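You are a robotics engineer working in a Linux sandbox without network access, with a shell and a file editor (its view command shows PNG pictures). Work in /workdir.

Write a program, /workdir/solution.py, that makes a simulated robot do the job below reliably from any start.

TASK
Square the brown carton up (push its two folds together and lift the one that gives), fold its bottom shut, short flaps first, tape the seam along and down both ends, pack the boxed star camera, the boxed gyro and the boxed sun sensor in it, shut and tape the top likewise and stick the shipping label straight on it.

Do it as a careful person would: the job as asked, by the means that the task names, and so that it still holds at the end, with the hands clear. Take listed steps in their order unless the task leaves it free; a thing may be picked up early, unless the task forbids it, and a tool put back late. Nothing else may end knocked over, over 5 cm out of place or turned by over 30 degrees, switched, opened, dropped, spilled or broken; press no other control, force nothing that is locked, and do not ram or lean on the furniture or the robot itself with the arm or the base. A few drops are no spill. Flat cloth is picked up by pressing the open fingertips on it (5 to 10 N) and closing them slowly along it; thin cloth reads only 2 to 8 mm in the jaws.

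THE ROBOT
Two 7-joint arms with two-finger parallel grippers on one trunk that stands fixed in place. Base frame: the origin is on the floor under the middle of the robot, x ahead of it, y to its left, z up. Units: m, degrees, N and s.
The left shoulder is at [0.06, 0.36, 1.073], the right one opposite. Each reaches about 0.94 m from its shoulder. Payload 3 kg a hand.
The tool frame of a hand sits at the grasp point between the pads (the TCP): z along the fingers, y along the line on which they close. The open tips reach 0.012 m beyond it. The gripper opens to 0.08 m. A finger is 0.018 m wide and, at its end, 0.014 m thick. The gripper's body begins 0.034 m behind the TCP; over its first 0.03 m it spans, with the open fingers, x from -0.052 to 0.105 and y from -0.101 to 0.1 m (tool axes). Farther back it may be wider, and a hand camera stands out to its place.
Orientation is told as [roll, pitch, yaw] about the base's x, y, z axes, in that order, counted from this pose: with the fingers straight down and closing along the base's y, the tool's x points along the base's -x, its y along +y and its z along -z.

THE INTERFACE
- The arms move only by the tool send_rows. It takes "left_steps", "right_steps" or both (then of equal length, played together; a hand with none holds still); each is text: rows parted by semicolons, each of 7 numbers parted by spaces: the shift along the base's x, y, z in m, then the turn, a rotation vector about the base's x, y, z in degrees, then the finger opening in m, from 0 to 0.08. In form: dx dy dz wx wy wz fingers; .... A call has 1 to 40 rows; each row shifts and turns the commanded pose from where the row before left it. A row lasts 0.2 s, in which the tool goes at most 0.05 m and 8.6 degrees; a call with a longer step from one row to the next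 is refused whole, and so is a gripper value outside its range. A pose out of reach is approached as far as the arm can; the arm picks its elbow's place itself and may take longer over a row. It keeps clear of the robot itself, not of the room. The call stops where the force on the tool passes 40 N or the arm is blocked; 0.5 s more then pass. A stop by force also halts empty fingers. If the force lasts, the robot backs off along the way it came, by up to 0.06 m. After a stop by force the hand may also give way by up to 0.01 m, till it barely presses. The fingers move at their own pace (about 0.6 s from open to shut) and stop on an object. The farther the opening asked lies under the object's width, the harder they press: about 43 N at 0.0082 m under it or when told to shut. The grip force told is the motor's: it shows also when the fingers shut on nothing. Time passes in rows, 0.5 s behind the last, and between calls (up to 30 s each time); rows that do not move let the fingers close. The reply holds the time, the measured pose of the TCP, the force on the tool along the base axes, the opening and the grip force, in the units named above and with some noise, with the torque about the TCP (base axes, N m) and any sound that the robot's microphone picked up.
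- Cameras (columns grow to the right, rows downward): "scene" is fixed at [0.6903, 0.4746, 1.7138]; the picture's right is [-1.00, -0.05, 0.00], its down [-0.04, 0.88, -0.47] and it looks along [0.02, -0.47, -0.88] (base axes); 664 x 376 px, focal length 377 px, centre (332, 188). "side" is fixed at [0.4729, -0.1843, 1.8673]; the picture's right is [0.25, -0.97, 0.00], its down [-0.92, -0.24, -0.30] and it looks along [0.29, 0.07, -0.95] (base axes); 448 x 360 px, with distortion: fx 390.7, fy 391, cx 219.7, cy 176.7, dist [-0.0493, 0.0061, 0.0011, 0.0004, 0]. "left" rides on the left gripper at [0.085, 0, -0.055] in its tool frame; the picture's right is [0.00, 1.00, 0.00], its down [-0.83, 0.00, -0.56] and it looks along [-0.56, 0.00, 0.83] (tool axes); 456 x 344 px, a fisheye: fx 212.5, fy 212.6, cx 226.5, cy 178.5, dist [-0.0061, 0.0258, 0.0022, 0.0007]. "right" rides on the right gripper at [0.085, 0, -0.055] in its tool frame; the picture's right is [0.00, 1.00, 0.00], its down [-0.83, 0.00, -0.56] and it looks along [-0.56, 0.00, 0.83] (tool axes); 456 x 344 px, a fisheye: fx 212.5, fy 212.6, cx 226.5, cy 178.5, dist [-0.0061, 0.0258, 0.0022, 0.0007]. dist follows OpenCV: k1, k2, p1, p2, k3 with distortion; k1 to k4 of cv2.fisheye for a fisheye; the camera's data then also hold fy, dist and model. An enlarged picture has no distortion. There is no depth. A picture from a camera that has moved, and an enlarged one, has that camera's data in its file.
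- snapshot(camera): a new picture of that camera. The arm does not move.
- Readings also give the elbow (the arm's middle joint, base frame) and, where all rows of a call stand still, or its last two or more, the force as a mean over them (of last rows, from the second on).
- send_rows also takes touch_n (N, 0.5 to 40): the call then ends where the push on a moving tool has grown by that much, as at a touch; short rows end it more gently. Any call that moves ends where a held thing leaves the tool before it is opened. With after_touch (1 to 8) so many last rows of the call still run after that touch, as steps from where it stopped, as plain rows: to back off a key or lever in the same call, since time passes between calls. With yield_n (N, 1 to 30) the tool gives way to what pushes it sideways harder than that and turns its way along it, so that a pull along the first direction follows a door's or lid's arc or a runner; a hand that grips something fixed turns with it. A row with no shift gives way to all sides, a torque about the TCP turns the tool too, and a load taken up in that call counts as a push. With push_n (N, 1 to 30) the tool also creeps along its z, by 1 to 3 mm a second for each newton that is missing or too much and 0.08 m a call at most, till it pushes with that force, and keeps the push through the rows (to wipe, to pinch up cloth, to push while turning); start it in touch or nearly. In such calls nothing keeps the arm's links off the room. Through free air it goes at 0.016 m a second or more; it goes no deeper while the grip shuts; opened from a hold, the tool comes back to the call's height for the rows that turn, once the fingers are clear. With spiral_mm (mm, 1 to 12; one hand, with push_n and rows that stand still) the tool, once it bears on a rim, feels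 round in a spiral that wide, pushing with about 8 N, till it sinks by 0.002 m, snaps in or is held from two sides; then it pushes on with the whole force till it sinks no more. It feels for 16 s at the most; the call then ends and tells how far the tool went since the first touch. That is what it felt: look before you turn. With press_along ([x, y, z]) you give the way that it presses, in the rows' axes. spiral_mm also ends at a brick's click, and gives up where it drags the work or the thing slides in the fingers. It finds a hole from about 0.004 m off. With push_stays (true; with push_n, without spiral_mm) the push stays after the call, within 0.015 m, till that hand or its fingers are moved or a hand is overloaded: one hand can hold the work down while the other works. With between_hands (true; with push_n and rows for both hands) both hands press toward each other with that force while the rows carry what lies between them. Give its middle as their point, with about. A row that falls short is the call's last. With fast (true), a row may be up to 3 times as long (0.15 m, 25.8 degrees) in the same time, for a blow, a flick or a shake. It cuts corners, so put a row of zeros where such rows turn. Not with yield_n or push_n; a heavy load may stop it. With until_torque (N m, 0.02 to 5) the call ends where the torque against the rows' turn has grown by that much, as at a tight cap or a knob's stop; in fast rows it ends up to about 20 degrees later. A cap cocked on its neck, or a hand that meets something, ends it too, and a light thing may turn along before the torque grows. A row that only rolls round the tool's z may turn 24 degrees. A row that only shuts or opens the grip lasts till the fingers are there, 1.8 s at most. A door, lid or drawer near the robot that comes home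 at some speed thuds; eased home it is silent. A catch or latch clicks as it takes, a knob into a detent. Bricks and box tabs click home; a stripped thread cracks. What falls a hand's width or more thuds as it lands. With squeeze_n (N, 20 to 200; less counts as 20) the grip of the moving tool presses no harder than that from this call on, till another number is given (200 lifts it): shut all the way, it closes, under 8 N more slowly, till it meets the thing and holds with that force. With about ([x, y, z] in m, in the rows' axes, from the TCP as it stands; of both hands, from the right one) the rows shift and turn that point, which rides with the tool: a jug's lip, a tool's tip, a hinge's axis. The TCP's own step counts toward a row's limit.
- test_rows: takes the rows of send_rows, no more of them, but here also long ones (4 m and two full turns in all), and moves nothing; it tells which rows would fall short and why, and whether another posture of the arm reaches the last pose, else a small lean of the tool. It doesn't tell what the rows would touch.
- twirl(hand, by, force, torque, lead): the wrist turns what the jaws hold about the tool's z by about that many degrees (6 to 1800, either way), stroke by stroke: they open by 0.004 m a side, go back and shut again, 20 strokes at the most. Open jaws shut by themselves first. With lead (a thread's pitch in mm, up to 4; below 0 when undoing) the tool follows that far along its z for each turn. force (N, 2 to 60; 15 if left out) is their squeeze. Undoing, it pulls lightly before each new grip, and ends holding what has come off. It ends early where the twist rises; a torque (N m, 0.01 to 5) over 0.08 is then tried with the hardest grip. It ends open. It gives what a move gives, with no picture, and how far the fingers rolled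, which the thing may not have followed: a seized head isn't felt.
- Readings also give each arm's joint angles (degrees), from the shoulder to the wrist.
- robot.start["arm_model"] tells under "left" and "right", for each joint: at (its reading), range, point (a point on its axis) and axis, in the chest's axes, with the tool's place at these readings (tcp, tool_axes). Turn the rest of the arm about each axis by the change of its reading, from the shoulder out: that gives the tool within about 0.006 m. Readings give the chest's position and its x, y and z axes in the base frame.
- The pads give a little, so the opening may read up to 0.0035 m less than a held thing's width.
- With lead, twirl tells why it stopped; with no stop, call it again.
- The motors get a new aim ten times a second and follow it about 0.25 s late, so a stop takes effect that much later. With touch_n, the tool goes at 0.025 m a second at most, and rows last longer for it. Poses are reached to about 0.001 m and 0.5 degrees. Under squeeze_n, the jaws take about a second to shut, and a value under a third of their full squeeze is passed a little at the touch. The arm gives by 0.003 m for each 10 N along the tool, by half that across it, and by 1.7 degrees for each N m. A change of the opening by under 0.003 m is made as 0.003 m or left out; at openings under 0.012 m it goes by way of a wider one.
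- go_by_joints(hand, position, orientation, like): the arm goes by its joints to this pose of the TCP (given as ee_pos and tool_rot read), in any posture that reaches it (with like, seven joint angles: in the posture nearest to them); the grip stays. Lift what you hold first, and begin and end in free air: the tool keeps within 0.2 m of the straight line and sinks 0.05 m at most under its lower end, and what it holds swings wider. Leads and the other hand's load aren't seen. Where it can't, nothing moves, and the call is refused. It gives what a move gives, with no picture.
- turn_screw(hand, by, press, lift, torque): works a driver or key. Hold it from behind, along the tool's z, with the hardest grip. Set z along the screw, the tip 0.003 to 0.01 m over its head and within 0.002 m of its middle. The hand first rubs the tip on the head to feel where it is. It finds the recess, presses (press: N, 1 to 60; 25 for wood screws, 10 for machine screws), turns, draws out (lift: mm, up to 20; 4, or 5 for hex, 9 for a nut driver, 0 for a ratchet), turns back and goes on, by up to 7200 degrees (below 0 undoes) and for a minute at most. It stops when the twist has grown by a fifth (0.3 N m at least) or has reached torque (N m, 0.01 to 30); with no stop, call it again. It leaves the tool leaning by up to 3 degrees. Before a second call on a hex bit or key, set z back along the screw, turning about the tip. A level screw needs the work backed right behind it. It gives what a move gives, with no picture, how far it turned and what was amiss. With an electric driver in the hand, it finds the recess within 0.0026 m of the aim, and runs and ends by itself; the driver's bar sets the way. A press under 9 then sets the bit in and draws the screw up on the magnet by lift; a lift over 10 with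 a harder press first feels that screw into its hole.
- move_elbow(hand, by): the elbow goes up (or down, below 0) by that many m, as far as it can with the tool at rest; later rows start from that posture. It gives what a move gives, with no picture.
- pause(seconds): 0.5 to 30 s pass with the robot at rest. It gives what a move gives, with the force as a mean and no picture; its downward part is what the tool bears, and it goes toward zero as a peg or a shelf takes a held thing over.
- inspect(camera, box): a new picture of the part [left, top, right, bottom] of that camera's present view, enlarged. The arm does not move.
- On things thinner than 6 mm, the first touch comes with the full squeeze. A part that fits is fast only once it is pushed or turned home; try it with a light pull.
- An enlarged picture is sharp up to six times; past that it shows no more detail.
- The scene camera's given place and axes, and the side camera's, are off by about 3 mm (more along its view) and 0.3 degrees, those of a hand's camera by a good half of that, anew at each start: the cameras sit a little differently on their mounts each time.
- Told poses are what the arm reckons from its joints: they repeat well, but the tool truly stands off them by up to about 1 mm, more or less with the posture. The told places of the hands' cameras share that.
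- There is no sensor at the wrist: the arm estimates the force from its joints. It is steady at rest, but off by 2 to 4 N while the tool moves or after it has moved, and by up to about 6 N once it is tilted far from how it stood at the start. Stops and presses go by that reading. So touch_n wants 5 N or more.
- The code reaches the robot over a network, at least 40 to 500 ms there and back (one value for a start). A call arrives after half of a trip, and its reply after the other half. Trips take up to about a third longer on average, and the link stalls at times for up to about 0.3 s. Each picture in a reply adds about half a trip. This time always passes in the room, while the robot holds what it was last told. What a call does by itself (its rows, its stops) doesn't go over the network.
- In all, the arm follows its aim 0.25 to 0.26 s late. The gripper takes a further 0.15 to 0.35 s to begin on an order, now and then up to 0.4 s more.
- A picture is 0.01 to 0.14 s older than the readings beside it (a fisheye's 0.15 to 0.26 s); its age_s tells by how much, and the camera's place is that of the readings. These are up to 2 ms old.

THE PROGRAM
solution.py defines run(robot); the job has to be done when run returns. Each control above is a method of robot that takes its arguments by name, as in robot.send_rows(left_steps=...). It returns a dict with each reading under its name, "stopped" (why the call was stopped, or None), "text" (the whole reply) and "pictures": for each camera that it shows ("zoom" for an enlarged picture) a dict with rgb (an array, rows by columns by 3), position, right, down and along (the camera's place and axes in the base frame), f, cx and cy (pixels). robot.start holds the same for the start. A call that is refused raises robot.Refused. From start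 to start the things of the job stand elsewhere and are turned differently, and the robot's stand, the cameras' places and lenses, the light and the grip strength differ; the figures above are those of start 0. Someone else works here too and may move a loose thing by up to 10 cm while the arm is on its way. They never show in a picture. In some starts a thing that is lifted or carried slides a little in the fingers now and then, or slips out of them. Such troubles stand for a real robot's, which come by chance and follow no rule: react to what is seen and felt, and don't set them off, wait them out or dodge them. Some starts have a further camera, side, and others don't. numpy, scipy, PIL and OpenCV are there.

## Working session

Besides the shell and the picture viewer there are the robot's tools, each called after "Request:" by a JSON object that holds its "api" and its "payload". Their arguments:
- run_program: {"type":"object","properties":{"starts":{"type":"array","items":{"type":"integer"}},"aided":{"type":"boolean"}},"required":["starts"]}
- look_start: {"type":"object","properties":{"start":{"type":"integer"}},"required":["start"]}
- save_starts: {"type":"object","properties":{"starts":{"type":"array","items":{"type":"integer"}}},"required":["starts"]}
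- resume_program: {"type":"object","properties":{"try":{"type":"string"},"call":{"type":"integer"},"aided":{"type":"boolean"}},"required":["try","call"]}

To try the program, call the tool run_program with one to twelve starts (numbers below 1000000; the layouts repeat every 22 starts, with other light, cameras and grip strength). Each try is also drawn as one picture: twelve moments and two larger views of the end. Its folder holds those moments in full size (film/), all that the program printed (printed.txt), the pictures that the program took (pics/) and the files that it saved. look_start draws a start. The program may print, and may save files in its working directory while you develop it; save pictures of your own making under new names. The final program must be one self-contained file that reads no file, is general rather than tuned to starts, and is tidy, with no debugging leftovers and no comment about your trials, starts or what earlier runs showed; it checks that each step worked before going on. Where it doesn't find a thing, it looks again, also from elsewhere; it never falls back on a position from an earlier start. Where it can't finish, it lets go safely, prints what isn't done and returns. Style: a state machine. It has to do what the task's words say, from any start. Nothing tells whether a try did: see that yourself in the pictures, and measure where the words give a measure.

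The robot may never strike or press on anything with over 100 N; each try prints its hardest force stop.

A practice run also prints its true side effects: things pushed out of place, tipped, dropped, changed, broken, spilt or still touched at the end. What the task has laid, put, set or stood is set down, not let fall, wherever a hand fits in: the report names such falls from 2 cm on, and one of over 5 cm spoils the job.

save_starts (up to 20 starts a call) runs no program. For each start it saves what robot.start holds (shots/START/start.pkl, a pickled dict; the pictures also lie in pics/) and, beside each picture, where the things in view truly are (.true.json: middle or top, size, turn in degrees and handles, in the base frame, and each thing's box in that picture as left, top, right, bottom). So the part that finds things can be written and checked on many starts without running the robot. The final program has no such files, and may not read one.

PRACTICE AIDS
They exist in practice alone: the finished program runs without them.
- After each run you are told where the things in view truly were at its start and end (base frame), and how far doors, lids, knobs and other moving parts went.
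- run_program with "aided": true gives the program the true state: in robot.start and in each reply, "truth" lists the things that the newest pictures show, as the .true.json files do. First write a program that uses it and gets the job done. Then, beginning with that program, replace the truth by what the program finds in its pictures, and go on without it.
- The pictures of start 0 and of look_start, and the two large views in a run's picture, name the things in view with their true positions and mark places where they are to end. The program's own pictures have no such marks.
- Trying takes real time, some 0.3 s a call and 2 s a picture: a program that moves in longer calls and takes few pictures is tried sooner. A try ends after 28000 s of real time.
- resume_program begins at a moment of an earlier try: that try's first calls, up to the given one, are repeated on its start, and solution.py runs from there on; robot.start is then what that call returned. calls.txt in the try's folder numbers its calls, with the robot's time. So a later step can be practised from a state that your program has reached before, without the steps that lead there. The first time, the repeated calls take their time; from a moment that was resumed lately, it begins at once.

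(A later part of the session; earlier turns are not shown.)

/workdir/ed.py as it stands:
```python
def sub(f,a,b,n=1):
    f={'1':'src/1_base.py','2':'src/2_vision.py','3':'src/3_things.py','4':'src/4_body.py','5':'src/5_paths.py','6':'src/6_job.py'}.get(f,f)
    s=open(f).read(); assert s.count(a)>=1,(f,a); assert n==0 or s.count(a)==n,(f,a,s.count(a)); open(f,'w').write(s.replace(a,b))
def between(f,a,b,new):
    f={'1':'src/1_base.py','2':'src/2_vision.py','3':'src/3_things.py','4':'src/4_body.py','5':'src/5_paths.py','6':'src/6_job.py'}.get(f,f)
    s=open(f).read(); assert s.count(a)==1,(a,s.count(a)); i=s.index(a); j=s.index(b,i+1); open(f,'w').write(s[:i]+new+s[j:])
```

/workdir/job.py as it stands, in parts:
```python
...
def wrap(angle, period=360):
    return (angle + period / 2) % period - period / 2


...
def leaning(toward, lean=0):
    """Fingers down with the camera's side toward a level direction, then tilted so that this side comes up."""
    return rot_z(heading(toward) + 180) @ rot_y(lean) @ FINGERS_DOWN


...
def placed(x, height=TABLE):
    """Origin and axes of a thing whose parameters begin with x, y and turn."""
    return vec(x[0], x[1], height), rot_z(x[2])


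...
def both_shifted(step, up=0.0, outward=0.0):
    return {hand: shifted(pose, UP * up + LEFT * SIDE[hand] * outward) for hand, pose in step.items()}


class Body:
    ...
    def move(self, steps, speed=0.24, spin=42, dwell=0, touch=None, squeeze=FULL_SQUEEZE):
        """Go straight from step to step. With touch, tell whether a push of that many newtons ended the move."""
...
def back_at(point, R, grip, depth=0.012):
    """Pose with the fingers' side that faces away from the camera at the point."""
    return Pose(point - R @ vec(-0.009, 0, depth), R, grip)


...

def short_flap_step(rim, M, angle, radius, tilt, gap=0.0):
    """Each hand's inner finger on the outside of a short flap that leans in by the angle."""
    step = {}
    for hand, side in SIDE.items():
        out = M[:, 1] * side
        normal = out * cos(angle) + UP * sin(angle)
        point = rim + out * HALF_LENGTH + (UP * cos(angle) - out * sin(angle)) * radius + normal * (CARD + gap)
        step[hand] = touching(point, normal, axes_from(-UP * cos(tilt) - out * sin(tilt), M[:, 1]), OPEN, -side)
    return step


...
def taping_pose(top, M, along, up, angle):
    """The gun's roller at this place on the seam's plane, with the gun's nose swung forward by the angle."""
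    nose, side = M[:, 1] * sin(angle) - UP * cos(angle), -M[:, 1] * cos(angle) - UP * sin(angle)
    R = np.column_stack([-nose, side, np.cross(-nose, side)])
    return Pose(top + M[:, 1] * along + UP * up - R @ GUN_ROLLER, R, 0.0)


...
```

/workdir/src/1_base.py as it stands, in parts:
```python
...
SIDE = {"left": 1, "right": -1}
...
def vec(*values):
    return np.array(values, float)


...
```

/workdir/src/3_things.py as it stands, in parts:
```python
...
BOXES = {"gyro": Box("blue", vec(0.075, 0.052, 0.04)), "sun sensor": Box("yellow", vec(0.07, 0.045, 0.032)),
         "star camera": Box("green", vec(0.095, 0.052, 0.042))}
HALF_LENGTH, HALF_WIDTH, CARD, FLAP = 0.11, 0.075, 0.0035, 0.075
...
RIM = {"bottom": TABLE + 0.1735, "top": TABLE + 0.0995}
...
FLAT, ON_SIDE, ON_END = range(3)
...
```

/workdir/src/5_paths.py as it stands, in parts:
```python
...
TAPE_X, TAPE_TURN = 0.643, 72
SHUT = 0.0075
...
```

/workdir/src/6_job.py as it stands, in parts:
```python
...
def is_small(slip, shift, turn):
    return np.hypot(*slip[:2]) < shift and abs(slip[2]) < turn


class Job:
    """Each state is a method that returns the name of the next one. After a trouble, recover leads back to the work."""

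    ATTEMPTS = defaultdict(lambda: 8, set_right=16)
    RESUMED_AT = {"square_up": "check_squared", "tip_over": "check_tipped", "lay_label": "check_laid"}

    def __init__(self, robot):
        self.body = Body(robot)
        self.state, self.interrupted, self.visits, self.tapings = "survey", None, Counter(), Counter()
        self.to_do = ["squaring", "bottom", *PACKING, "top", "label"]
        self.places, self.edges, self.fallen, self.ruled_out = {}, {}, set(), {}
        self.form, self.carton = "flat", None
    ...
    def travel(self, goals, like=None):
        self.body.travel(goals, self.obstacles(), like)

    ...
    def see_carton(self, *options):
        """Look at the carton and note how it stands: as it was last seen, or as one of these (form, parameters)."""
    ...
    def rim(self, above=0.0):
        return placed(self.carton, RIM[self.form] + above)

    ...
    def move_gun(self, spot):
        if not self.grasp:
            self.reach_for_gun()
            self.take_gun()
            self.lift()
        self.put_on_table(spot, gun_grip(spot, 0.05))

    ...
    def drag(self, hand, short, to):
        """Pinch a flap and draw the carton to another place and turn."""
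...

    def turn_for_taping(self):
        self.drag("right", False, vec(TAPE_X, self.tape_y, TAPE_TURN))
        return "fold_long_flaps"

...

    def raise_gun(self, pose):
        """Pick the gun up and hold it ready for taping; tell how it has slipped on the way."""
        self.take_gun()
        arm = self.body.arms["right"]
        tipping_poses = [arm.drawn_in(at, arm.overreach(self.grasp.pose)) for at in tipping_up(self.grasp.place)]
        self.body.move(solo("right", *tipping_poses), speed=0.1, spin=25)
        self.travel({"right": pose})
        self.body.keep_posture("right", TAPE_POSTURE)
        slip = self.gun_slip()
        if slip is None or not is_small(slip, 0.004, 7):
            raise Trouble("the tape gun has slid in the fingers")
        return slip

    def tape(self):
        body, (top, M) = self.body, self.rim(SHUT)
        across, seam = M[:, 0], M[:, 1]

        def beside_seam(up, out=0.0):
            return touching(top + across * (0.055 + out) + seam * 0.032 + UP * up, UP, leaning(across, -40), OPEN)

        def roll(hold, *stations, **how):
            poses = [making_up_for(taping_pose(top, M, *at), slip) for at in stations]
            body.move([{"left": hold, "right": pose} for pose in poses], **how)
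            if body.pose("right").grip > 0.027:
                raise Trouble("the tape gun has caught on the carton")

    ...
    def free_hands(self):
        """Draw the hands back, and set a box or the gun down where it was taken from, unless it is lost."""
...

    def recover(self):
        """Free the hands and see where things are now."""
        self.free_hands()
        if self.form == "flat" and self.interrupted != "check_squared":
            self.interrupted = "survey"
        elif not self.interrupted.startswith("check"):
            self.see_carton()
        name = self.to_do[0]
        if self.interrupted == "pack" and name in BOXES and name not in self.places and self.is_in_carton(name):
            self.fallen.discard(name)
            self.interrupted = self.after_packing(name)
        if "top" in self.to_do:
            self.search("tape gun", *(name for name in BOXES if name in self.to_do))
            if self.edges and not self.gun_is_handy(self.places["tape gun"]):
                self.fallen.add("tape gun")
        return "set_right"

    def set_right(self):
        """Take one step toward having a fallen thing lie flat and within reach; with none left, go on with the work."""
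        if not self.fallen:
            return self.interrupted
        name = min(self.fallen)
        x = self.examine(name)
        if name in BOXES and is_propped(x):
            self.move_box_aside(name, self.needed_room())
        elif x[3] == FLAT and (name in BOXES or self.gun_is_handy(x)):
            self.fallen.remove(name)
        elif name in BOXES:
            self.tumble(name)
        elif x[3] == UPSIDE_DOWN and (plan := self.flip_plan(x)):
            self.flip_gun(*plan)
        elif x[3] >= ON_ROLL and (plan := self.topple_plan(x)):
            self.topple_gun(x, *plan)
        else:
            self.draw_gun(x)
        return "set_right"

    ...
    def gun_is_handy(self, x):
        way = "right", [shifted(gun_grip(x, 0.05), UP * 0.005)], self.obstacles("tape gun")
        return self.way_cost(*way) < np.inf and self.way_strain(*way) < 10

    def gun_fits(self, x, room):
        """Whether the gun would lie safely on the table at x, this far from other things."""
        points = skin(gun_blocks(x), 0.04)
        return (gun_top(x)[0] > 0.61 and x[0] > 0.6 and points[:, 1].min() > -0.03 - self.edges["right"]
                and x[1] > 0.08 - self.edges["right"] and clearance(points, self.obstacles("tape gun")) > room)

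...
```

```bash
cd /workdir; cat > e.py <<'E'
from ed import *
sub('5','''def short_flap_step(''','''def clasping(height, x, gap):
    """Both hands' fingertips on the long walls of the carton that stands at x."""
    middle, M = placed(x, height)
    return {hand: back_at(middle + M[:, 0] * side * (HALF_WIDTH + CARD + gap), leaning(M[:, 0] * side, -22), 0.06)
            for hand, side in SIDE.items()}


def short_flap_step(''')
sub('6','''    def turn_for_taping(self):
        self.drag("right", False, vec(TAPE_X, self.tape_y, TAPE_TURN))
''','''    def taping_place(self):
        return vec(TAPE_X, self.tape_y, TAPE_TURN)

    def turn_for_taping(self):
        self.drag("right", False, self.taping_place())
''')
sub('6','''    def raise_gun(self, pose):''','''    def is_lined_up(self):
        overreach = self.body.arms["right"].overreach(taping_pose(*self.rim(SHUT), -0.147, -0.05, 12))
        return overreach < -0.012 and is_small(self.carton[:3] - self.taping_place(), 0.03, 8)

    def line_up(self):
        """Take a carton that has shifted between both hands, and slide it back to the place for taping."""
        body, x, to = self.body, self.carton, self.taping_place()
        step = partial(clasping, RIM[self.form] - 0.025)
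        self.travel(both_shifted(step(x, 0.02), up=0.1))
        body.move([step(x, 0.02)], speed=0.12)
        body.move([step(x, -0.006)], speed=0.03, dwell=1)
        body.move([step(at, -0.006) for at in np.linspace(x[:3], to, 6)] + [step(to, 0.02)], speed=0.04, spin=15)
        body.move([both_shifted(body.aim, up=0.1)])
        self.see_carton((self.form, (*to, *x[3:])))
        return "tape"

    def raise_gun(self, pose):''')
sub('6','''    def tape(self):
        body, (top, M) = self.body, self.rim(SHUT)
''','''    def tape(self):
        if not self.is_lined_up():
            return "line_up"
        body, (top, M) = self.body, self.rim(SHUT)
''')
sub('6','defaultdict(lambda: 8, set_right=16)','defaultdict(lambda: 8, tape=12, set_right=16)')
sub('6','''    def recover(self):
        """Free the hands and see where things are now."""
        self.free_hands()
        if self.form == "flat" and self.interrupted != "check_squared":
            self.interrupted = "survey"
        elif not self.interrupted.startswith("check"):
            self.see_carton()
''','''    def see_carton_again(self):
        """Look at the carton, unless the interrupted work begins with that."""
        if self.form != "flat" and not self.interrupted.startswith("check"):
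            self.see_carton()

    def recover(self):
        """Free the hands and see where things are now."""
        self.free_hands()
        if self.form == "flat" and self.interrupted != "check_squared":
            self.interrupted = "survey"
        self.see_carton_again()
''')
sub('6','''        elif x[3] == FLAT and (name in BOXES or self.gun_is_handy(x)):
            self.fallen.remove(name)
''','''        elif x[3] == FLAT and (name in BOXES or self.gun_is_handy(x)):
            self.fallen.remove(name)
            if name == "tape gun" and self.interrupted == "tape" and self.gun_is_astray(x):
                self.move_gun(self.gun_rest)
            self.see_carton_again()
''')
sub('6','''    def gun_fits(self, x, room):''','''    def gun_is_astray(self, x):
        """Whether the arm would come too near the other one in raising the gun from x."""
        return not is_small(np.r_[x[:2] - self.gun_rest[:2], wrap(x[2] - self.gun_rest[2])], 0.12, 40)

    def gun_fits(self, x, room):''')
E
python3 e.py; sed -n '/def take(/,/def reach_for_gun/p' src/6_job.py; cat tail.py; cat exp4.py; sed -n '/def still_there/,/def fit_carton/p' src/6_job.py | head -40
```

```text
    def take(self, name, hand, way, pose, width):
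        """Come down on a thing by this way and grip it. It is then held as if gripped at the pose."""
        body = self.body
        body.move(solo(hand, way[0]))
        if body.move(solo(hand, *way[1:]), speed=0.06, spin=20, touch=10):
            raise Trouble(f"the fingers have met something on their way to the {name}")
        body.set_grip(hand, 0.0)
        picture, = body.look(hand)
        felt = body.pose(hand).grip
        if abs(felt - width) > 0.005 and name in BOXES and np.abs(BOXES[name].size[1:] - felt).min() < 0.003:
            self.fallen.add(name)
            self.ruled_out[name] = self.places[name][3]
            raise Trouble(f"the {name} lies on another face")
        if abs(felt - width) > 0.005 or not lies_at(name, self.places[name], picture):
            raise Trouble(f"the fingers missed the {name}")
        self.ruled_out.pop(name, None)
        blocks = self.blocks(name)
        body.load[hand] = (skin(blocks, 0.03) - pose.p) @ pose.R
        self.grasp = Grasp(name, hand, self.places.pop(name), pose)
        return picture

    def lift(self):
        hand = self.grasp.hand
        self.body.move(solo(hand, shifted(self.body.aim[hand], UP * 0.025)), speed=0.08)

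    def set_down(self, pose, opening, above=0.03):
        """Lower the thing in the hand until it stands, which should be at this pose of the hand, and let go."""
        body, hand = self.body, self.grasp.hand
        body.move(solo(hand, shifted(pose, UP * above)), speed=0.1)
        body.move(solo(hand, shifted(pose, UP * -0.008)), touch=6)
        if body.pose(hand).p[2] > pose.p[2] + above - 0.005:
            raise Trouble(f"the {self.grasp.name} has met something")
        body.let_go(hand, opening)
        self.grasp = None

    def put_on_table(self, x, pose):
        name, hand = self.grasp[:2]
        self.travel({hand: shifted(pose, UP * 0.045)})
        slip = self.gun_slip() if name == "tape gun" else None
        self.set_down(pose if slip is None else making_up_for(pose, slip), pose.grip, 0.04)
        self.places[name] = x
        self.body.move(solo(hand, shifted(self.body.aim[hand], UP * 0.09)), speed=0.15)

    def reach_for_gun(self):


# ================================================================ development tail (not in the final program)
import sys, os, pickle, time, traceback
np.set_printoptions(precision=4, suppress=True, linewidth=220, legacy='1.25')
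exec(open('/workdir/cfg.py').read())
SHOW = []
class Tap:
    def __init__(s, robot): s._r = robot; s.start = robot.start; s.Refused = robot.Refused; s.n = 0; s.t = robot.start.get('t', 0); s.truth = {}; s.note(robot.start)
    def note(s, r):
        if r.get('truth'): s.truth = {t['name']: t for t in r['truth']}
    def __getattr__(s, name):
        fn = getattr(s._r, name)
        def call(**k):
            fr = sys._getframe(1)
            while fr.f_back and not isinstance(fr.f_locals.get('self'), Job): fr = fr.f_back
            try: r = fn(**k)
            except Exception as e:
                print(f'  REFUSED {name}: {str(e)[:300]}'); raise
            s.n += 1; s.t = r.get('t', s.t); s.note(r)
            line = f'  [{s.n} {s.t:.0f}s] {fr.f_code.co_name}:{fr.f_lineno} {name[:4]}'
            if 'left_ee_pos' in r:
                for h in HANDS:
                    if h + '_steps' in k or k.get('hand') == h:
                        line += f" | {h[0].upper()} {np.array(r[h+'_ee_pos'])} F{np.round(r[h+'_force']).astype(int)} g{r[h+'_grip_width']}/{r[h+'_gripper_force']:.0f} q{np.round(r[h+'_joint angles']).astype(int)}"
                ex = [l for l in r['text'].split('\n') if l and not l.startswith(('t:', 'left_', 'right_', 'chest', 'left joints allow', 'right joints allow', 'stops so far'))]
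                if ex: line += '\n      TEXT ' + ' / '.join(ex)[:400]
                if any(w in fr.f_code.co_name for w in WATCH): line += '\n      ' + s.brief()
                if fr.f_code.co_name == 'tape' and 'top' in fr.f_locals:
                    P = Pose(vec(*r['right_ee_pos']), Rotation.from_euler('xyz', r['right_tool_rot'], degrees=True).as_matrix() @ FINGERS_DOWN, 0)
                    line += ' roller ' + str(((P.p + P.R @ GUN_ROLLER - fr.f_locals['top']) @ fr.f_locals['M']).round(4))
            else: line += ' ' + str(k.get('camera'))
            print(' '.join(line.split(' ')).replace('   ', ' ').replace('  ', ' '), flush=True)
            return r
        return call
    def brief(s, keys=None):
        out = []
        for n, t in s.truth.items():
            if keys and not any(k in n for k in keys): continue
            if 'now' in t:
                if 'back wall' in n or 'right wall' in n: continue
                w = n.split()[2:]; out.append(f"{w[0][0]}{w[1][0]}={t['now']}" if n.startswith('brown') else f"{n}={t['now']}")
            elif keys or n == 'brown carton' or any(k in n for k in SHOW): out.append(f"{n.replace('boxed ', '')} {t.get('centre', t.get('top'))} y{t.get('yaw')} t{t.get('tilt')}")
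        return 'truth: ' + ' '.join(out)
_find, _fit = find, fit
def fit(*a, **k):
    f = _fit(*a, **k); FITS.append(f); return f
FITS = []
def find(name, *a, **k):
    del FITS[:]; x = _find(name, *a, **k)
    key = {'tape gun': ('gun',), 'label feeder': ('label',), 'leaflet': ('leaflet',)}.get(name, (name,) if name in BOXES else ('brown',))
    print(f'    find {name}: {x} fits', [(round(f.match, 2), round(f.seen, 2)) + (() if x is not None else (f.x.round(3).tolist(),)) for f in FITS], TAP.brief(key)); return x
_ffb, _ffg = find_fallen_box, find_fallen_gun
def told(name, x):
    best = sorted(FITS, key=lambda f: -f.match * f.seen)[:4]
    print(f'    find_fallen {name}: {x} fits', [(round(f.match, 2), round(f.seen, 2), f.x.round(3).tolist()) for f in best], TAP.brief(('gun',) if 'gun' in name else (name,))); return x
def find_fallen_box(name, *a):
    del FITS[:]; return told(name, _ffb(name, *a))
def find_fallen_gun(*a):
    del FITS[:]; return told('tape gun', _ffg(*a))
_slip = Job.gun_slip
def slip(self):
    x = None
    try: x = _slip(self)
    finally: print('    slip', self.grasp.name, x, TAP.brief((self.grasp.name,)))
    return x
Job.gun_slip = slip
_ls = Job.label_slip
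def label_slip(self):
    del FITS[:]; x = _ls(self); print('    slip label', x, FITS, TAP.brief(('shipping',))); return x
Job.label_slip = label_slip
_shares = taped_shares
def taped_shares(*a):
    s = _shares(*a); print('    shares', np.round(s, 2)); return s
def run(robot):
    global TAP
    so = sys.stdout; sys.stdout = open('log.txt', 'w'); w0 = time.time(); summary = []
    try:
        TAP = Tap(robot)
        if 'arm_model' not in robot.start or robot.start.get('t', 0) > 1:
            n, job = min((pickle.load(open('/workdir/runs/' + r, 'rb')) for r in RESUME), key=lambda nj: abs(nj[1].body.readings['t'] - robot.start['t'])); job.body.robot = TAP; TAP.n = n
            for k, v in Job(type('R', (), {'start': pickle.load(open('/workdir/shots/0/start.pkl', 'rb'))})).__dict__.items(): job.__dict__.setdefault(k, v)
            for k in BOXES:
                if k in job.places and len(job.places[k]) == 5: job.places[k] = np.r_[job.places[k], 0, 0]
        else: job = Job(TAP)
        while job.state != 'done':
            job.body.robot = None; pickle.dump((TAP.n, job), open(f'state_{TAP.n}.pkl', 'wb')); job.body.robot = TAP
            state = job.state; print(f'STATE {state} call {TAP.n} t={TAP.t:.0f} wall={time.time()-w0:.0f}', flush=True)
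            SHOW[:] = sorted(job.fallen) or (["gun"] if state == "tape" else ['shipping'] if 'label' in state else job.to_do[:1] if state == 'pack' else ['gyro'] if 'gyro' in state else [])
            if hook(job): break
            job.step()
        if job.form == 'labelled': print('LABEL', job.carton, TAP.brief(('shipping', 'inside')))
        so.write(f'last state {state} t={TAP.t:.0f}\n')
    except Exception:
        traceback.print_exc(file=sys.stdout); so.write(traceback.format_exc()[-500:])
    finally:
        sys.stdout.close(); sys.stdout = so
        so.write(''.join(l for l in open('log.txt') if not l.startswith((' ', 'STATE', 'Trace')))[:500])
def perch(job,name,along,across,turn,height):
    body=job.body; g=job.places['tape gun']; origin,M=placed(g)
    x=box_place(*(origin+M@(along,across,0))[:2],g[2]+turn,FLAT,TABLE+height)
    here=job.places[name]
    grips=[k for k in moving_grips(name,here) if k.hand=='right' and k.overhang==0 and abs(k.lean)<=20 and not k.roll and k.turn%180==0]
    grip=job.take_box(name,grips)
    for t in (0,180):
        x[2]+=t; pose=grip.pose(name,x)
        if body.arms['right'].posture(shifted(pose,UP*0.05)) is not None and job.way_strain('right',[pose],[])<6: break
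    job.travel({'right':shifted(pose,UP*0.05)}); body.move(solo('right',shifted(pose,UP*0.004)),speed=0.05)
    body.let_go('right',0.08); body.move(solo('right',shifted(body.aim['right'],UP*0.08)))
    job.grasp=None; job.fallen.add(name); job.interrupted='pack'; job.state='recover'; job.visits.clear(); print('DROPPED',name,TAP.brief((name,)))
def hook(job):
    if job.state=='pack' and not job.fallen:
        if not CASES: return True
        try: perch(job,job.to_do[0],*CASES.pop(0))
        except Trouble as t: print('perch failed',t); job.interrupted='pack'; job.state='recover'
    def still_there(self, name, pictures):
        """Fit a loose thing anew in close pictures; tell whether it was where it had been."""
        before = self.places[name]
        x = find(name, pictures, self.in_front(name), self.decoys(name), [before])
        if x is None:
            self.search(name)
            return False
        if name in BOXES and x[3] == ON_END:  # Its nearly square top tells the turn badly.
            x[2] = before[2]
        self.places[name] = x
        return not moved(before, x, 180 if name in BOXES else 360)

    def fit_carton(self, pictures, form, x, wide=False):
```

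```bash
cd /workdir && cat cfg.py && cat build.sh && cat mall.sh && ls && wc -l src/*.py
```

```text
RESUME=None
WATCH=('square_up','tip_over','fold_','spread','drag','tape','label','pack','push_gyro','set_down','take','_gun','tumble','draw')
def hook(job): return False
#!/bin/bash
cd /workdir && cat src/[0-9]*.py > job.py && cat job.py tail.py > devjob.py
cat > solution.py <<'F'
import sys, shutil
sys.path.insert(0, '/workdir')
shutil.copy('/workdir/devjob.py', 'devjob_copy.txt')
from devjob import run
F
./build.sh; (python3 mock.py 0 1 2 3 4 5 6 7 8 9 10 > m1.txt 2>&1 &  python3 mock.py 11 12 13 14 15 16 17 18 19 20 21 > m2.txt 2>&1; wait); cat m1.txt m2.txt | cut -c1-330
__pycache__
build.sh
cfg.py
cmdlog.pkl
dev.py
devjob.py
e.py
e1.py
e2.py
e3.py
ed.py
exp1.py
exp2.py
exp3.py
exp4.py
fake.py
g1.py
g2.py
g3.py
g4.py
job.py
kin.py
lay.py
laymap.py
lg.sh
lib.py
lp.py
m1.txt
m2.txt
mall.sh
mc.py
mc2.py
mock.py
mont.py
p1.py
p2.py
pics
pt.py
q.sh
q1.py
runs
shots
sl.sh
slips.pkl
solution.py
src
src_bak1
src_bak10
src_bak2
src_bak3
src_bak4
src_bak5
src_bak6
src_bak7
src_bak8
src_bak9
start0
summ.py
t1.py
t10.py
t11.py
t12.py
t13.py
t14.py
t15.py
t16.py
t17.py
t18.py
t19.py
t2.py
t20.py
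t21.py
t22.py
t23.py
t24.py
t3.py
t30.py
t31.py
t32.py
t33.py
t34.py
t35.py
t36.py
t37.py
t4.py
t40.py
t41.py
t5.py
t50.py
t51.py
t52.py
t53.py
t54.py
t55.py
t56.py
t57.py
t58.py
t6.py
t60.py
t61.py
t62.py
t63.py
t64.py
t65.py
t66.py
t67.py
t68.py
t69.py
t7.py
t70.py
t71.py
t72.py
t73.py
t74.py
t75.py
t76.py
t77.py
t78.py
t79.py
t8.py
t80.py
t81.py
t82.py
t83.py
t84.py
t85.py
t86.py
t87.py
t88.py
t9.py
tail.py
tl.sh
v
   296 src/1_base.py
   260 src/2_vision.py
   318 src/3_things.py
   220 src/4_body.py
   317 src/5_paths.py
  1010 src/6_job.py
  2421 total
```

```bash
cd /workdir && diff -r src_bak10 src
```

```text
diff -r src_bak10/5_paths.py src/5_paths.py
86a87,93
> def clasping(height, x, gap):
>     """Both hands' fingertips on the long walls of the carton that stands at x."""
>     middle, M = placed(x, height)
>     return {hand: back_at(middle + M[:, 0] * side * (HALF_WIDTH + CARD + gap), leaning(M[:, 0] * side, -22), 0.06)
>             for hand, side in SIDE.items()}
> 
> 
diff -r src_bak10/6_job.py src/6_job.py
27c27
<     ATTEMPTS = defaultdict(lambda: 8, set_right=16)
---
>     ATTEMPTS = defaultdict(lambda: 8, tape=12, set_right=16)
489a490,492
>     def taping_place(self):
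>         return vec(TAPE_X, self.tape_y, TAPE_TURN)
> 
491c494
<         self.drag("right", False, vec(TAPE_X, self.tape_y, TAPE_TURN))
---
>         self.drag("right", False, self.taping_place())
510a514,529
>     def is_lined_up(self):
>         overreach = self.body.arms["right"].overreach(taping_pose(*self.rim(SHUT), -0.147, -0.05, 12))
>         return overreach < -0.012 and is_small(self.carton[:3] - self.taping_place(), 0.03, 8)
> 
>     def line_up(self):
>         """Take a carton that has shifted between both hands, and slide it back to the place for taping."""
>         body, x, to = self.body, self.carton, self.taping_place()
>         step = partial(clasping, RIM[self.form] - 0.025)
>         self.travel(both_shifted(step(x, 0.02), up=0.1))
>         body.move([step(x, 0.02)], speed=0.12)
>         body.move([step(x, -0.006)], speed=0.03, dwell=1)
>         body.move([step(at, -0.006) for at in np.linspace(x[:3], to, 6)] + [step(to, 0.02)], speed=0.04, spin=15)
>         body.move([both_shifted(body.aim, up=0.1)])
>         self.see_carton((self.form, (*to, *x[3:])))
>         return "tape"
> 
524a544,545
>         if not self.is_lined_up():
>             return "line_up"
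774a796,800
>     def see_carton_again(self):
>         """Look at the carton, unless the interrupted work begins with that."""
>         if self.form != "flat" and not self.interrupted.startswith("check"):
>             self.see_carton()
> 
780,781c806
<         elif not self.interrupted.startswith("check"):
<             self.see_carton()
---
>         self.see_carton_again()
801a827,829
>             if name == "tape gun" and self.interrupted == "tape" and self.gun_is_astray(x):
>                 self.move_gun(self.gun_rest)
>             self.see_carton_again()
836a865,868
> 
>     def gun_is_astray(self, x):
>         """Whether the arm would come too near the other one in raising the gun from x."""
>         return not is_small(np.r_[x[:2] - self.gun_rest[:2], wrap(x[2] - self.gun_rest[2])], 0.12, 40)
```

```bash
cd /workdir && (time bash mall.sh) 2>&1 | grep -v "joints?" | cut -c1-100
```

```text
0 last finish y 0.02 -0.03 0.02 t 730 cpu 8 gyro:l0 (0.62 0.39 0) sun :l0 (0.74 0.50 270) tape:r0 (0
1 last finish y 0.02 0.0 0.02 t 688 cpu 7 tape:r0 (0.80 -0.32 0) tape:r0 (0.80 -0.32 0) gyro:l28 sun
2 last finish y 0.02 -0.03 0.02 t 694 cpu 8 star:r-10 (0.70 -0.52 45) tape:r0 (0.80 -0.32 0) tape:r0
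3 last finish y 0.02 0.0 0.02 t 701 cpu 7 star:r0 (0.66 -0.44 225) tape:r0 (0.80 -0.32 0) tape:r0 (0
4 last finish y 0.02 -0.03 0.02 t 704 cpu 7 gyro:l0R (0.58 0.54 135) tape:r0 (0.71 -0.35 0) tape:r0 
5 last finish y 0.02 -0.03 0.02 t 713 cpu 8 gyro:l0R (0.58 0.36 180) sun :l10 (0.58 0.50 225) tape:r
6 last finish y 0.02 -0.02 0.02 t 720 cpu 7 sun :l40 (0.62 0.48 45) tape:r0 (0.80 -0.45 5) tape:r0 (
7 last finish y 0.02 -0.03 0.02 t 701 cpu 8 gyro:l-10L (0.70 0.45 225) tape:r0 (0.80 -0.32 0) tape:r
8 last finish y 0.02 -0.03 0.02 t 699 cpu 8 sun :l0 (0.74 0.55 0) tape:r0 (0.80 -0.32 0) tape:r0 (0.
9 last finish y 0.02 0.01 0.02 t 745 cpu 9 gyro:l0 (0.62 0.38 45) sun :l-20 (0.66 0.52 180) tape:r0 
10 last finish y 0.02 0.01 0.02 t 696 cpu 7 star:r0 (0.70 -0.52 45) tape:r0 (0.80 -0.32 0) tape:r0 (
11 last finish y 0.02 -0.02 0.02 t 729 cpu 9 gyro:l0R (0.62 0.38 315) sun :l40 (0.74 0.59 0) tape:r0
12 last finish y 0.02 -0.03 0.02 t 702 cpu 8 gyro:l0 (0.70 0.38 270) tape:r0 (0.80 -0.32 0) tape:r0 
13 last finish y 0.02 -0.03 0.02 t 713 cpu 9 gyro:l0R (0.70 0.45 315) sun :l0 (0.58 0.38 225) tape:r
14 last finish y -0.05 -0.03 -0.05 t 717 cpu 9 gyro:l-10 (0.58 0.29 180) sun :r-20 (0.58 -0.45 180) 
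15 last finish y 0.02 -0.03 0.02 t 702 cpu 8 gyro:l0 (0.62 0.38 135) sun :l20 (0.70 0.52 180) tape:r
16 last finish y 0.02 -0.01 0.02 t 715 cpu 8 gyro:l0 (0.70 0.48 0) star:r0 (0.70 -0.52 225) tape:r0 
17 last finish y 0.02 -0.03 0.02 t 730 cpu 8 gyro:r40L (0.58 -0.45 45) sun :l0 (0.74 0.36 270) tape:
18 last finish y 0.02 -0.03 0.02 t 700 cpu 8 star:r0 (0.70 -0.52 315) tape:r0 (0.80 -0.32 0) tape:r0
19 last finish y 0.02 -0.03 0.02 t 742 cpu 9 gyro:l0 (0.70 0.39 0) sun :l0R (0.58 0.50 90) star:r-30
20 last finish y 0.02 0.01 0.02 t 733 cpu 8 gyro:l40 (0.58 0.59 135) tape:r0 (0.80 -0.32 0) tape:r0 
21 last finish y 0.02 -0.02 0.02 t 718 cpu 7 sun :l40 (0.78 0.59 135) tape:r0 (0.80 -0.32 0) tape:r0

real	1m30.920s
user	2m52.709s
sys	0m0.819s
```

```bash
cd /workdir && sed -n 1,330p src/6_job.py
```

```text
# ---------------------------------------------------------------- the job

Grasp = namedtuple("Grasp", "name hand place pose")

SURVEY_PLACES = [{"left": vec(0.67, 0.27, 1.1), "right": vec(0.67, -0.22, 1.1)},
                 {"left": vec(0.62, 0.45, 1.15), "right": vec(0.62, -0.45, 1.15)},
                 {"left": vec(0.72, 0.15, 1.12), "right": vec(0.72, -0.15, 1.12)}]
WATCH_EYES = [{"left": vec(-0.12, 0.3, 0.44), "right": vec(-0.12, -0.3, 0.44)},
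              {"left": vec(0.04, 0.34, 0.42), "right": vec(0.04, -0.34, 0.42)}]
CLOSE_EYES = [vec(-0.12, 0.2, 0.25), vec(-0.1, -0.06, 0.28)]
TAPE_EYES = {"left": vec(-0.25, 0.2, 0.16), "right": vec(0.16, -0.24, 0.12)}


def moved(a, b, period=360):
    return np.linalg.norm(a[:2] - b[:2]) > 0.012 or abs(wrap(a[2] - b[2], period)) > 8


def is_small(slip, shift, turn):
    return np.hypot(*slip[:2]) < shift and abs(slip[2]) < turn


class Job:
    """Each state is a method that returns the name of the next one. After a trouble, recover leads back to the work."""

    ATTEMPTS = defaultdict(lambda: 8, tape=12, set_right=16)
    RESUMED_AT = {"square_up": "check_squared", "tip_over": "check_tipped", "lay_label": "check_laid"}

    def __init__(self, robot):
        self.body = Body(robot)
        self.state, self.interrupted, self.visits, self.tapings = "survey", None, Counter(), Counter()
        self.to_do = ["squaring", "bottom", *PACKING, "top", "label"]
        self.places, self.edges, self.fallen, self.ruled_out = {}, {}, set(), {}
        self.form, self.carton = "flat", None
        self.work_y = self.tape_y = self.upend_y = self.gun_home = self.gun_rest = self.grasp = self.handle = None

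    def run(self):
        while self.state != "done":
            self.step()

    def step(self):
        stage = self.state, self.form, len(self.to_do)
        self.visits[stage] += 1
        state = self.state if self.visits[stage] <= self.ATTEMPTS[self.state] else "finish"
        try:
            self.state = getattr(self, state)()
        except (Trouble, self.body.robot.Refused) as trouble:
            print(f"{state}: {trouble}")
            self.visits[stage] += 2 * isinstance(trouble, Knock)
            if state not in ("recover", "set_right"):
                self.interrupted = self.RESUMED_AT.get(state, state)
            self.state = "recover"

    # ------------------------------------------------------------ looking

    def blocks(self, *names):
        return [b for name in names if name in self.places for b in MODELS[name].blocks(self.places[name])]

    def carton_blocks(self):
        return [] if self.carton is None else MODELS[self.form].blocks(self.carton)

    def obstacles(self, *but):
        return self.blocks(*(name for name in self.places if name not in but)) + self.carton_blocks()

    def travel(self, goals, like=None):
        self.body.travel(goals, self.obstacles(), like)

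    def look_from(self, goals, carton=None):
        obstacles = self.blocks(*self.places) + (carton or self.carton_blocks())
        self.body.travel({hand: self.body.arms[hand].drawn_in(goal) for hand, goal in goals.items()}, obstacles)
        for hand in goals:
            self.body.keep_posture(hand)
        return self.body.look(*goals)

    def in_front(self, name):
        """What may hide a thing. The flat carton is too low to hide a loose one."""
        others = ("tape gun", "label feeder") if name in LOOSE_THINGS else LOOSE_THINGS
        hiding = self.blocks(*(other for other in others if other != name))
        return hiding + (self.carton_blocks() if self.form != "flat" or name == "leaflet" else [])

    def decoys(self, name):
        """What may be taken for a loose thing by its colour."""
        return self.blocks("label feeder") if name in BOXES else []

    def locate(self, name, pictures, near=None):
        """Find a thing anywhere on the table; a fallen box in any stance that the fingers have not ruled out."""
        hidden, decoys = self.in_front(name), self.decoys(name)
        if name not in self.fallen:
            return find(name, pictures, hidden, decoys)
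        if name == "tape gun":
            return find_fallen_gun(pictures, hidden, self.blocks("leaflet") + self.carton_blocks(), near)
        stances = [stance for stance in (FLAT, ON_SIDE, ON_END) if stance != self.ruled_out.get(name)]
        return find_fallen_box(name, pictures, hidden, decoys, self.obstacles(name), stances, near)

    def search(self, *names):
        """Look over the whole table for these things, from further places while one is missing."""
        missing = list(names)
        for places in SURVEY_PLACES:
            pictures = self.look_from({hand: Pose(place, FINGERS_DOWN, OPEN) for hand, place in places.items()})
            for name in list(missing):
                x = self.locate(name, pictures)
                if x is not None and name == "flat":
                    self.carton = x
                elif x is not None:
                    self.places[name] = x
                if x is not None:
                    missing.remove(name)
            if set(missing) <= {"leaflet"}:
                return pictures
        self.fallen.update(set(missing) & {"tape gun", *BOXES})
        raise Trouble("cannot find the " + " and the ".join(missing).replace("flat", "carton"))

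    def still_there(self, name, pictures):
        """Fit a loose thing anew in close pictures; tell whether it was where it had been."""
        before = self.places[name]
        x = find(name, pictures, self.in_front(name), self.decoys(name), [before])
        if x is None:
            self.search(name)
            return False
        if name in BOXES and x[3] == ON_END:  # Its nearly square top tells the turn badly.
            x[2] = before[2]
        self.places[name] = x
        return not moved(before, x, 180 if name in BOXES else 360)

    def fit_carton(self, pictures, form, x, wide=False):
        guesses = [x] + ([np.r_[x[:4], 20, 20, x[6:]], np.r_[x[:6], 10, 10]] if form in RIM else [])
        if wide:
            changes = [(*shift, 0) for shift in itertools.product((-0.06, 0, 0.06), repeat=2)]
            changes += [(0, 0, turn) for turn in (-60, -30, 30, 60)]
            guesses = [np.r_[x[:3] + change, x[3:]] for change in changes]
        return find(form, pictures, self.blocks("tape gun", "label feeder"), self.blocks("leaflet"), guesses)

    def see_carton(self, *options):
        """Look at the carton and note how it stands: as it was last seen, or as one of these (form, parameters)."""
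        options = [(form, np.array(x, float)) for form, x in options] or [(self.form, self.carton)]
        foot = placed(options[0][1])[0]
        for eyes in WATCH_EYES:
            goals = {hand: looking(foot + eye, foot + UP * 0.1) for hand, eye in eyes.items()}
            pictures = self.look_from(goals, MODELS[options[0][0]].blocks(options[0][1]))
            for wide, (form, x) in itertools.product((False, True), options):
                found = self.fit_carton(pictures, form, x, wide)
                if found is not None:
                    self.form, self.carton = form, found
                    return pictures
        raise Trouble("the carton does not stand as it should")

    def rim(self, above=0.0):
        return placed(self.carton, RIM[self.form] + above)

    # ------------------------------------------------------------ picking up and setting down

    def take(self, name, hand, way, pose, width):
        """Come down on a thing by this way and grip it. It is then held as if gripped at the pose."""
        body = self.body
        body.move(solo(hand, way[0]))
        if body.move(solo(hand, *way[1:]), speed=0.06, spin=20, touch=10):
            raise Trouble(f"the fingers have met something on their way to the {name}")
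        body.set_grip(hand, 0.0)
        picture, = body.look(hand)
        felt = body.pose(hand).grip
        if abs(felt - width) > 0.005 and name in BOXES and np.abs(BOXES[name].size[1:] - felt).min() < 0.003:
            self.fallen.add(name)
            self.ruled_out[name] = self.places[name][3]
            raise Trouble(f"the {name} lies on another face")
        if abs(felt - width) > 0.005 or not lies_at(name, self.places[name], picture):
            raise Trouble(f"the fingers missed the {name}")
        self.ruled_out.pop(name, None)
        blocks = self.blocks(name)
        body.load[hand] = (skin(blocks, 0.03) - pose.p) @ pose.R
        self.grasp = Grasp(name, hand, self.places.pop(name), pose)
        return picture

    def lift(self):
        hand = self.grasp.hand
        self.body.move(solo(hand, shifted(self.body.aim[hand], UP * 0.025)), speed=0.08)

    def set_down(self, pose, opening, above=0.03):
        """Lower the thing in the hand until it stands, which should be at this pose of the hand, and let go."""
        body, hand = self.body, self.grasp.hand
        body.move(solo(hand, shifted(pose, UP * above)), speed=0.1)
        body.move(solo(hand, shifted(pose, UP * -0.008)), touch=6)
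        if body.pose(hand).p[2] > pose.p[2] + above - 0.005:
            raise Trouble(f"the {self.grasp.name} has met something")
        body.let_go(hand, opening)
        self.grasp = None

    def put_on_table(self, x, pose):
        name, hand = self.grasp[:2]
        self.travel({hand: shifted(pose, UP * 0.045)})
        slip = self.gun_slip() if name == "tape gun" else None
        self.set_down(pose if slip is None else making_up_for(pose, slip), pose.grip, 0.04)
        self.places[name] = x
        self.body.move(solo(hand, shifted(self.body.aim[hand], UP * 0.09)), speed=0.15)

    def reach_for_gun(self):
        for _ in range(3):
            above = shifted(gun_grip(self.places["tape gun"], 0.05), vec(0.02, 0, 0.16))
            self.travel({"right": self.body.arms["right"].drawn_in(above, 0.006)})
            if self.still_there("tape gun", self.body.look("right")):
                return
        raise Trouble("the tape gun keeps moving")

    def take_gun(self):
        if not self.still_there("tape gun", self.body.look("right")):
            raise Trouble("the tape gun has been moved")
        x = self.places["tape gun"]
        pose = gun_grip(x, 0.05)
        self.gun_home = self.gun_places()[0]
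        picture = self.take("tape gun", "right", [shifted(pose, UP * 0.045), pose], pose, 0.022)
        self.handle = Outline(picture, pose, "red", gun_blocks(x)[0])

    def move_gun(self, spot):
        if not self.grasp:
            self.reach_for_gun()
            self.take_gun()
            self.lift()
        self.put_on_table(spot, gun_grip(spot, 0.05))

    def gun_slip(self):
        """How the gun has sunk and turned between the pads; None if far. A short slide along it does not show."""
        slip = self.handle.slip(*self.body.look("right"))
        if slip is None or abs(slip[0]) > 0.015:
            return None
        slip[0] = 0
        return np.zeros(3) if is_small(slip, 0.004, 2.5) else slip

    def way_cost(self, hand, way, obstacles):
        """How tight and how far away these poses are; infinite where the hand has no room or reach."""
        overreach = max(map(self.body.arms[hand].overreach, way))
        if overreach > 0.006:
            return np.inf
        points = hand_points(way)
        room = min(clearance(points, obstacles), points[:, 2].min() - TABLE + 0.004)
        return 400 * max(0, 0.015 - room) + 80 * max(0, overreach + 0.02) if room > 0.005 else np.inf

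    def way_strain(self, hand, way, obstacles):
        """How awkward the arm's posture is in the last of these poses; infinite where it has none, or no room."""
        arm = self.body.arms[hand]
        q = arm.posture(way[-1])
        if q is None or arm.follow(q, [shifted(way[-1], UP * 0.09)]) is None:
            return np.inf
        ends = q, arm.follow(q, way[::-1])
        if any(end is None or arm.link_clearance(end, obstacles) < 0 for end in ends):
            return np.inf
        return arm.strain(q)

    def best_way(self, options, obstacles):
        """Of these (choice, hand, poses, unease), the choice with the most room and the easiest posture, if any."""
        costs = [unease + self.way_cost(hand, way, obstacles) for _, hand, way, unease in options]
        best, least = None, np.inf
        for i in np.argsort(costs)[:30]:
            choice, hand, way, _ = options[i]
            if costs[i] < least and (cost := costs[i] + self.way_strain(hand, way, obstacles)) < least:
                best, least = choice, cost
        return best

    def best_grip(self, name, grips, obstacles):
        x = self.places[name]
        return self.best_way([(grip, grip.hand, grip.way(name, x), grip.unease(name, x)) for grip in grips], obstacles)

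    def take_box(self, name, grips):
        """Pick a box up by the best of these grips, and return that grip; None if none will do."""
        for _ in range(3):
            grip = self.best_grip(name, grips, self.obstacles(name))
            if grip is None:
                return None
            self.travel({OTHER[grip.hand]: self.parked(OTHER[grip.hand])})
            self.travel({grip.hand: shifted(grip.way(name, self.places[name])[-1], UP * 0.09)})
            if self.still_there(name, self.body.look(grip.hand)):
                x = self.places[name]
                self.take(name, grip.hand, grip.way(name, x), grip.pose(name, x), grip.width(name, x))
                self.lift()
                return grip
        raise Trouble(f"the {name} keeps moving")

    def parked(self, hand):
        """The hand's present pose if that is high up on its own side, else one that is."""
        aim = self.body.aim[hand]
        if aim.p[2] > 1.04 and SIDE[hand] * aim.p[1] > 0.36:
            return aim
        return Pose(vec(0.55, SIDE[hand] * 0.42, 1.1), FINGERS_DOWN, OPEN)

    def move_box_aside(self, name, needed):
        """Set a box down clear of the needed room and easy to pick up; draw it nearer if it cannot be gripped."""
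        grip = self.take_box(name, moving_grips(name, self.places[name]))
        if grip is None:
            return self.draw_box(name)
        self.put_box_down(grip, self.grasp.place[3], needed)

    def put_box_down(self, grip, stance, needed):
        name, here = self.grasp.name, self.body.aim[grip.hand].p
        obstacles, options, outermost = self.obstacles(), [], min(self.edges[grip.hand] - 0.045, 0.59)
        for x, y in itertools.product(np.arange(0.58, 0.79, 0.04), np.arange(outermost, 0.2, -0.035)):
            spot = box_place(x, y * SIDE[grip.hand], 0, stance)
            footprint = turning_room(spot)[:2 * len(CIRCLE)]
            room = min(clearance(footprint, obstacles) - 0.02,
                       np.linalg.norm(needed - placed(spot)[0] - UP * 0.02, axis=1).min() - 0.07)
            options.append((min(room, 0.02) - 0.03 * np.linalg.norm(spot[:2] - here[:2]), spot))
        now = heading(self.body.aim[grip.hand].R[:, 0]) - grip.turn

        def easy(hold):
            way = hold.hand, hold.way(name, spot), obstacles
            return self.way_cost(*way) < leeway and self.way_strain(*way) < 3 + leeway

        for leeway, (_, spot) in itertools.product((1, 5), sorted(options, key=lambda option: -option[0])[:20]):
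            for turn in sorted(range(0, 360, 45), key=lambda turn: abs(wrap(turn - now))):
                spot[2] = turn
                if easy(grip) and any(map(easy, packing_grips(name) if stance == FLAT else tumbling_grips(name, spot))):
                    return self.put_on_table(spot, grip.pose(name, spot))
        raise Trouble(f"there is no room for the {name}")

    # ------------------------------------------------------------ states: getting ready

    def survey(self):
        pictures = self.search(*LOOSE_THINGS, "flat", "leaflet")
        self.edges = {hand: table_reach(p, SIDE[hand], self.obstacles()) for hand, p in zip(HANDS, pictures)}
        return "make_room"

    def choose_spots(self):
        """Where to work on the carton and where to tape it, clear of the feeder and of the gun's own place."""
        feeder = self.blocks("label feeder")
        self.work_y, self.upend_y = (
            max(np.arange(-0.06, 0.021, 0.01), key=lambda y: min(clearance(room + LEFT * y, feeder), 0.02) + 0.05 * y)
            for room in (squaring_room(0), upending_room(0)))
        home = self.gun_places()[0]
        gun = np.vstack([hand_points([gun_grip(home, 0.05)]), skin(gun_blocks(home), 0.03)])

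        def room_at(y):
            x = vec(TAPE_X, y, TAPE_TURN, 0, 90, 90, 90, 90)
```

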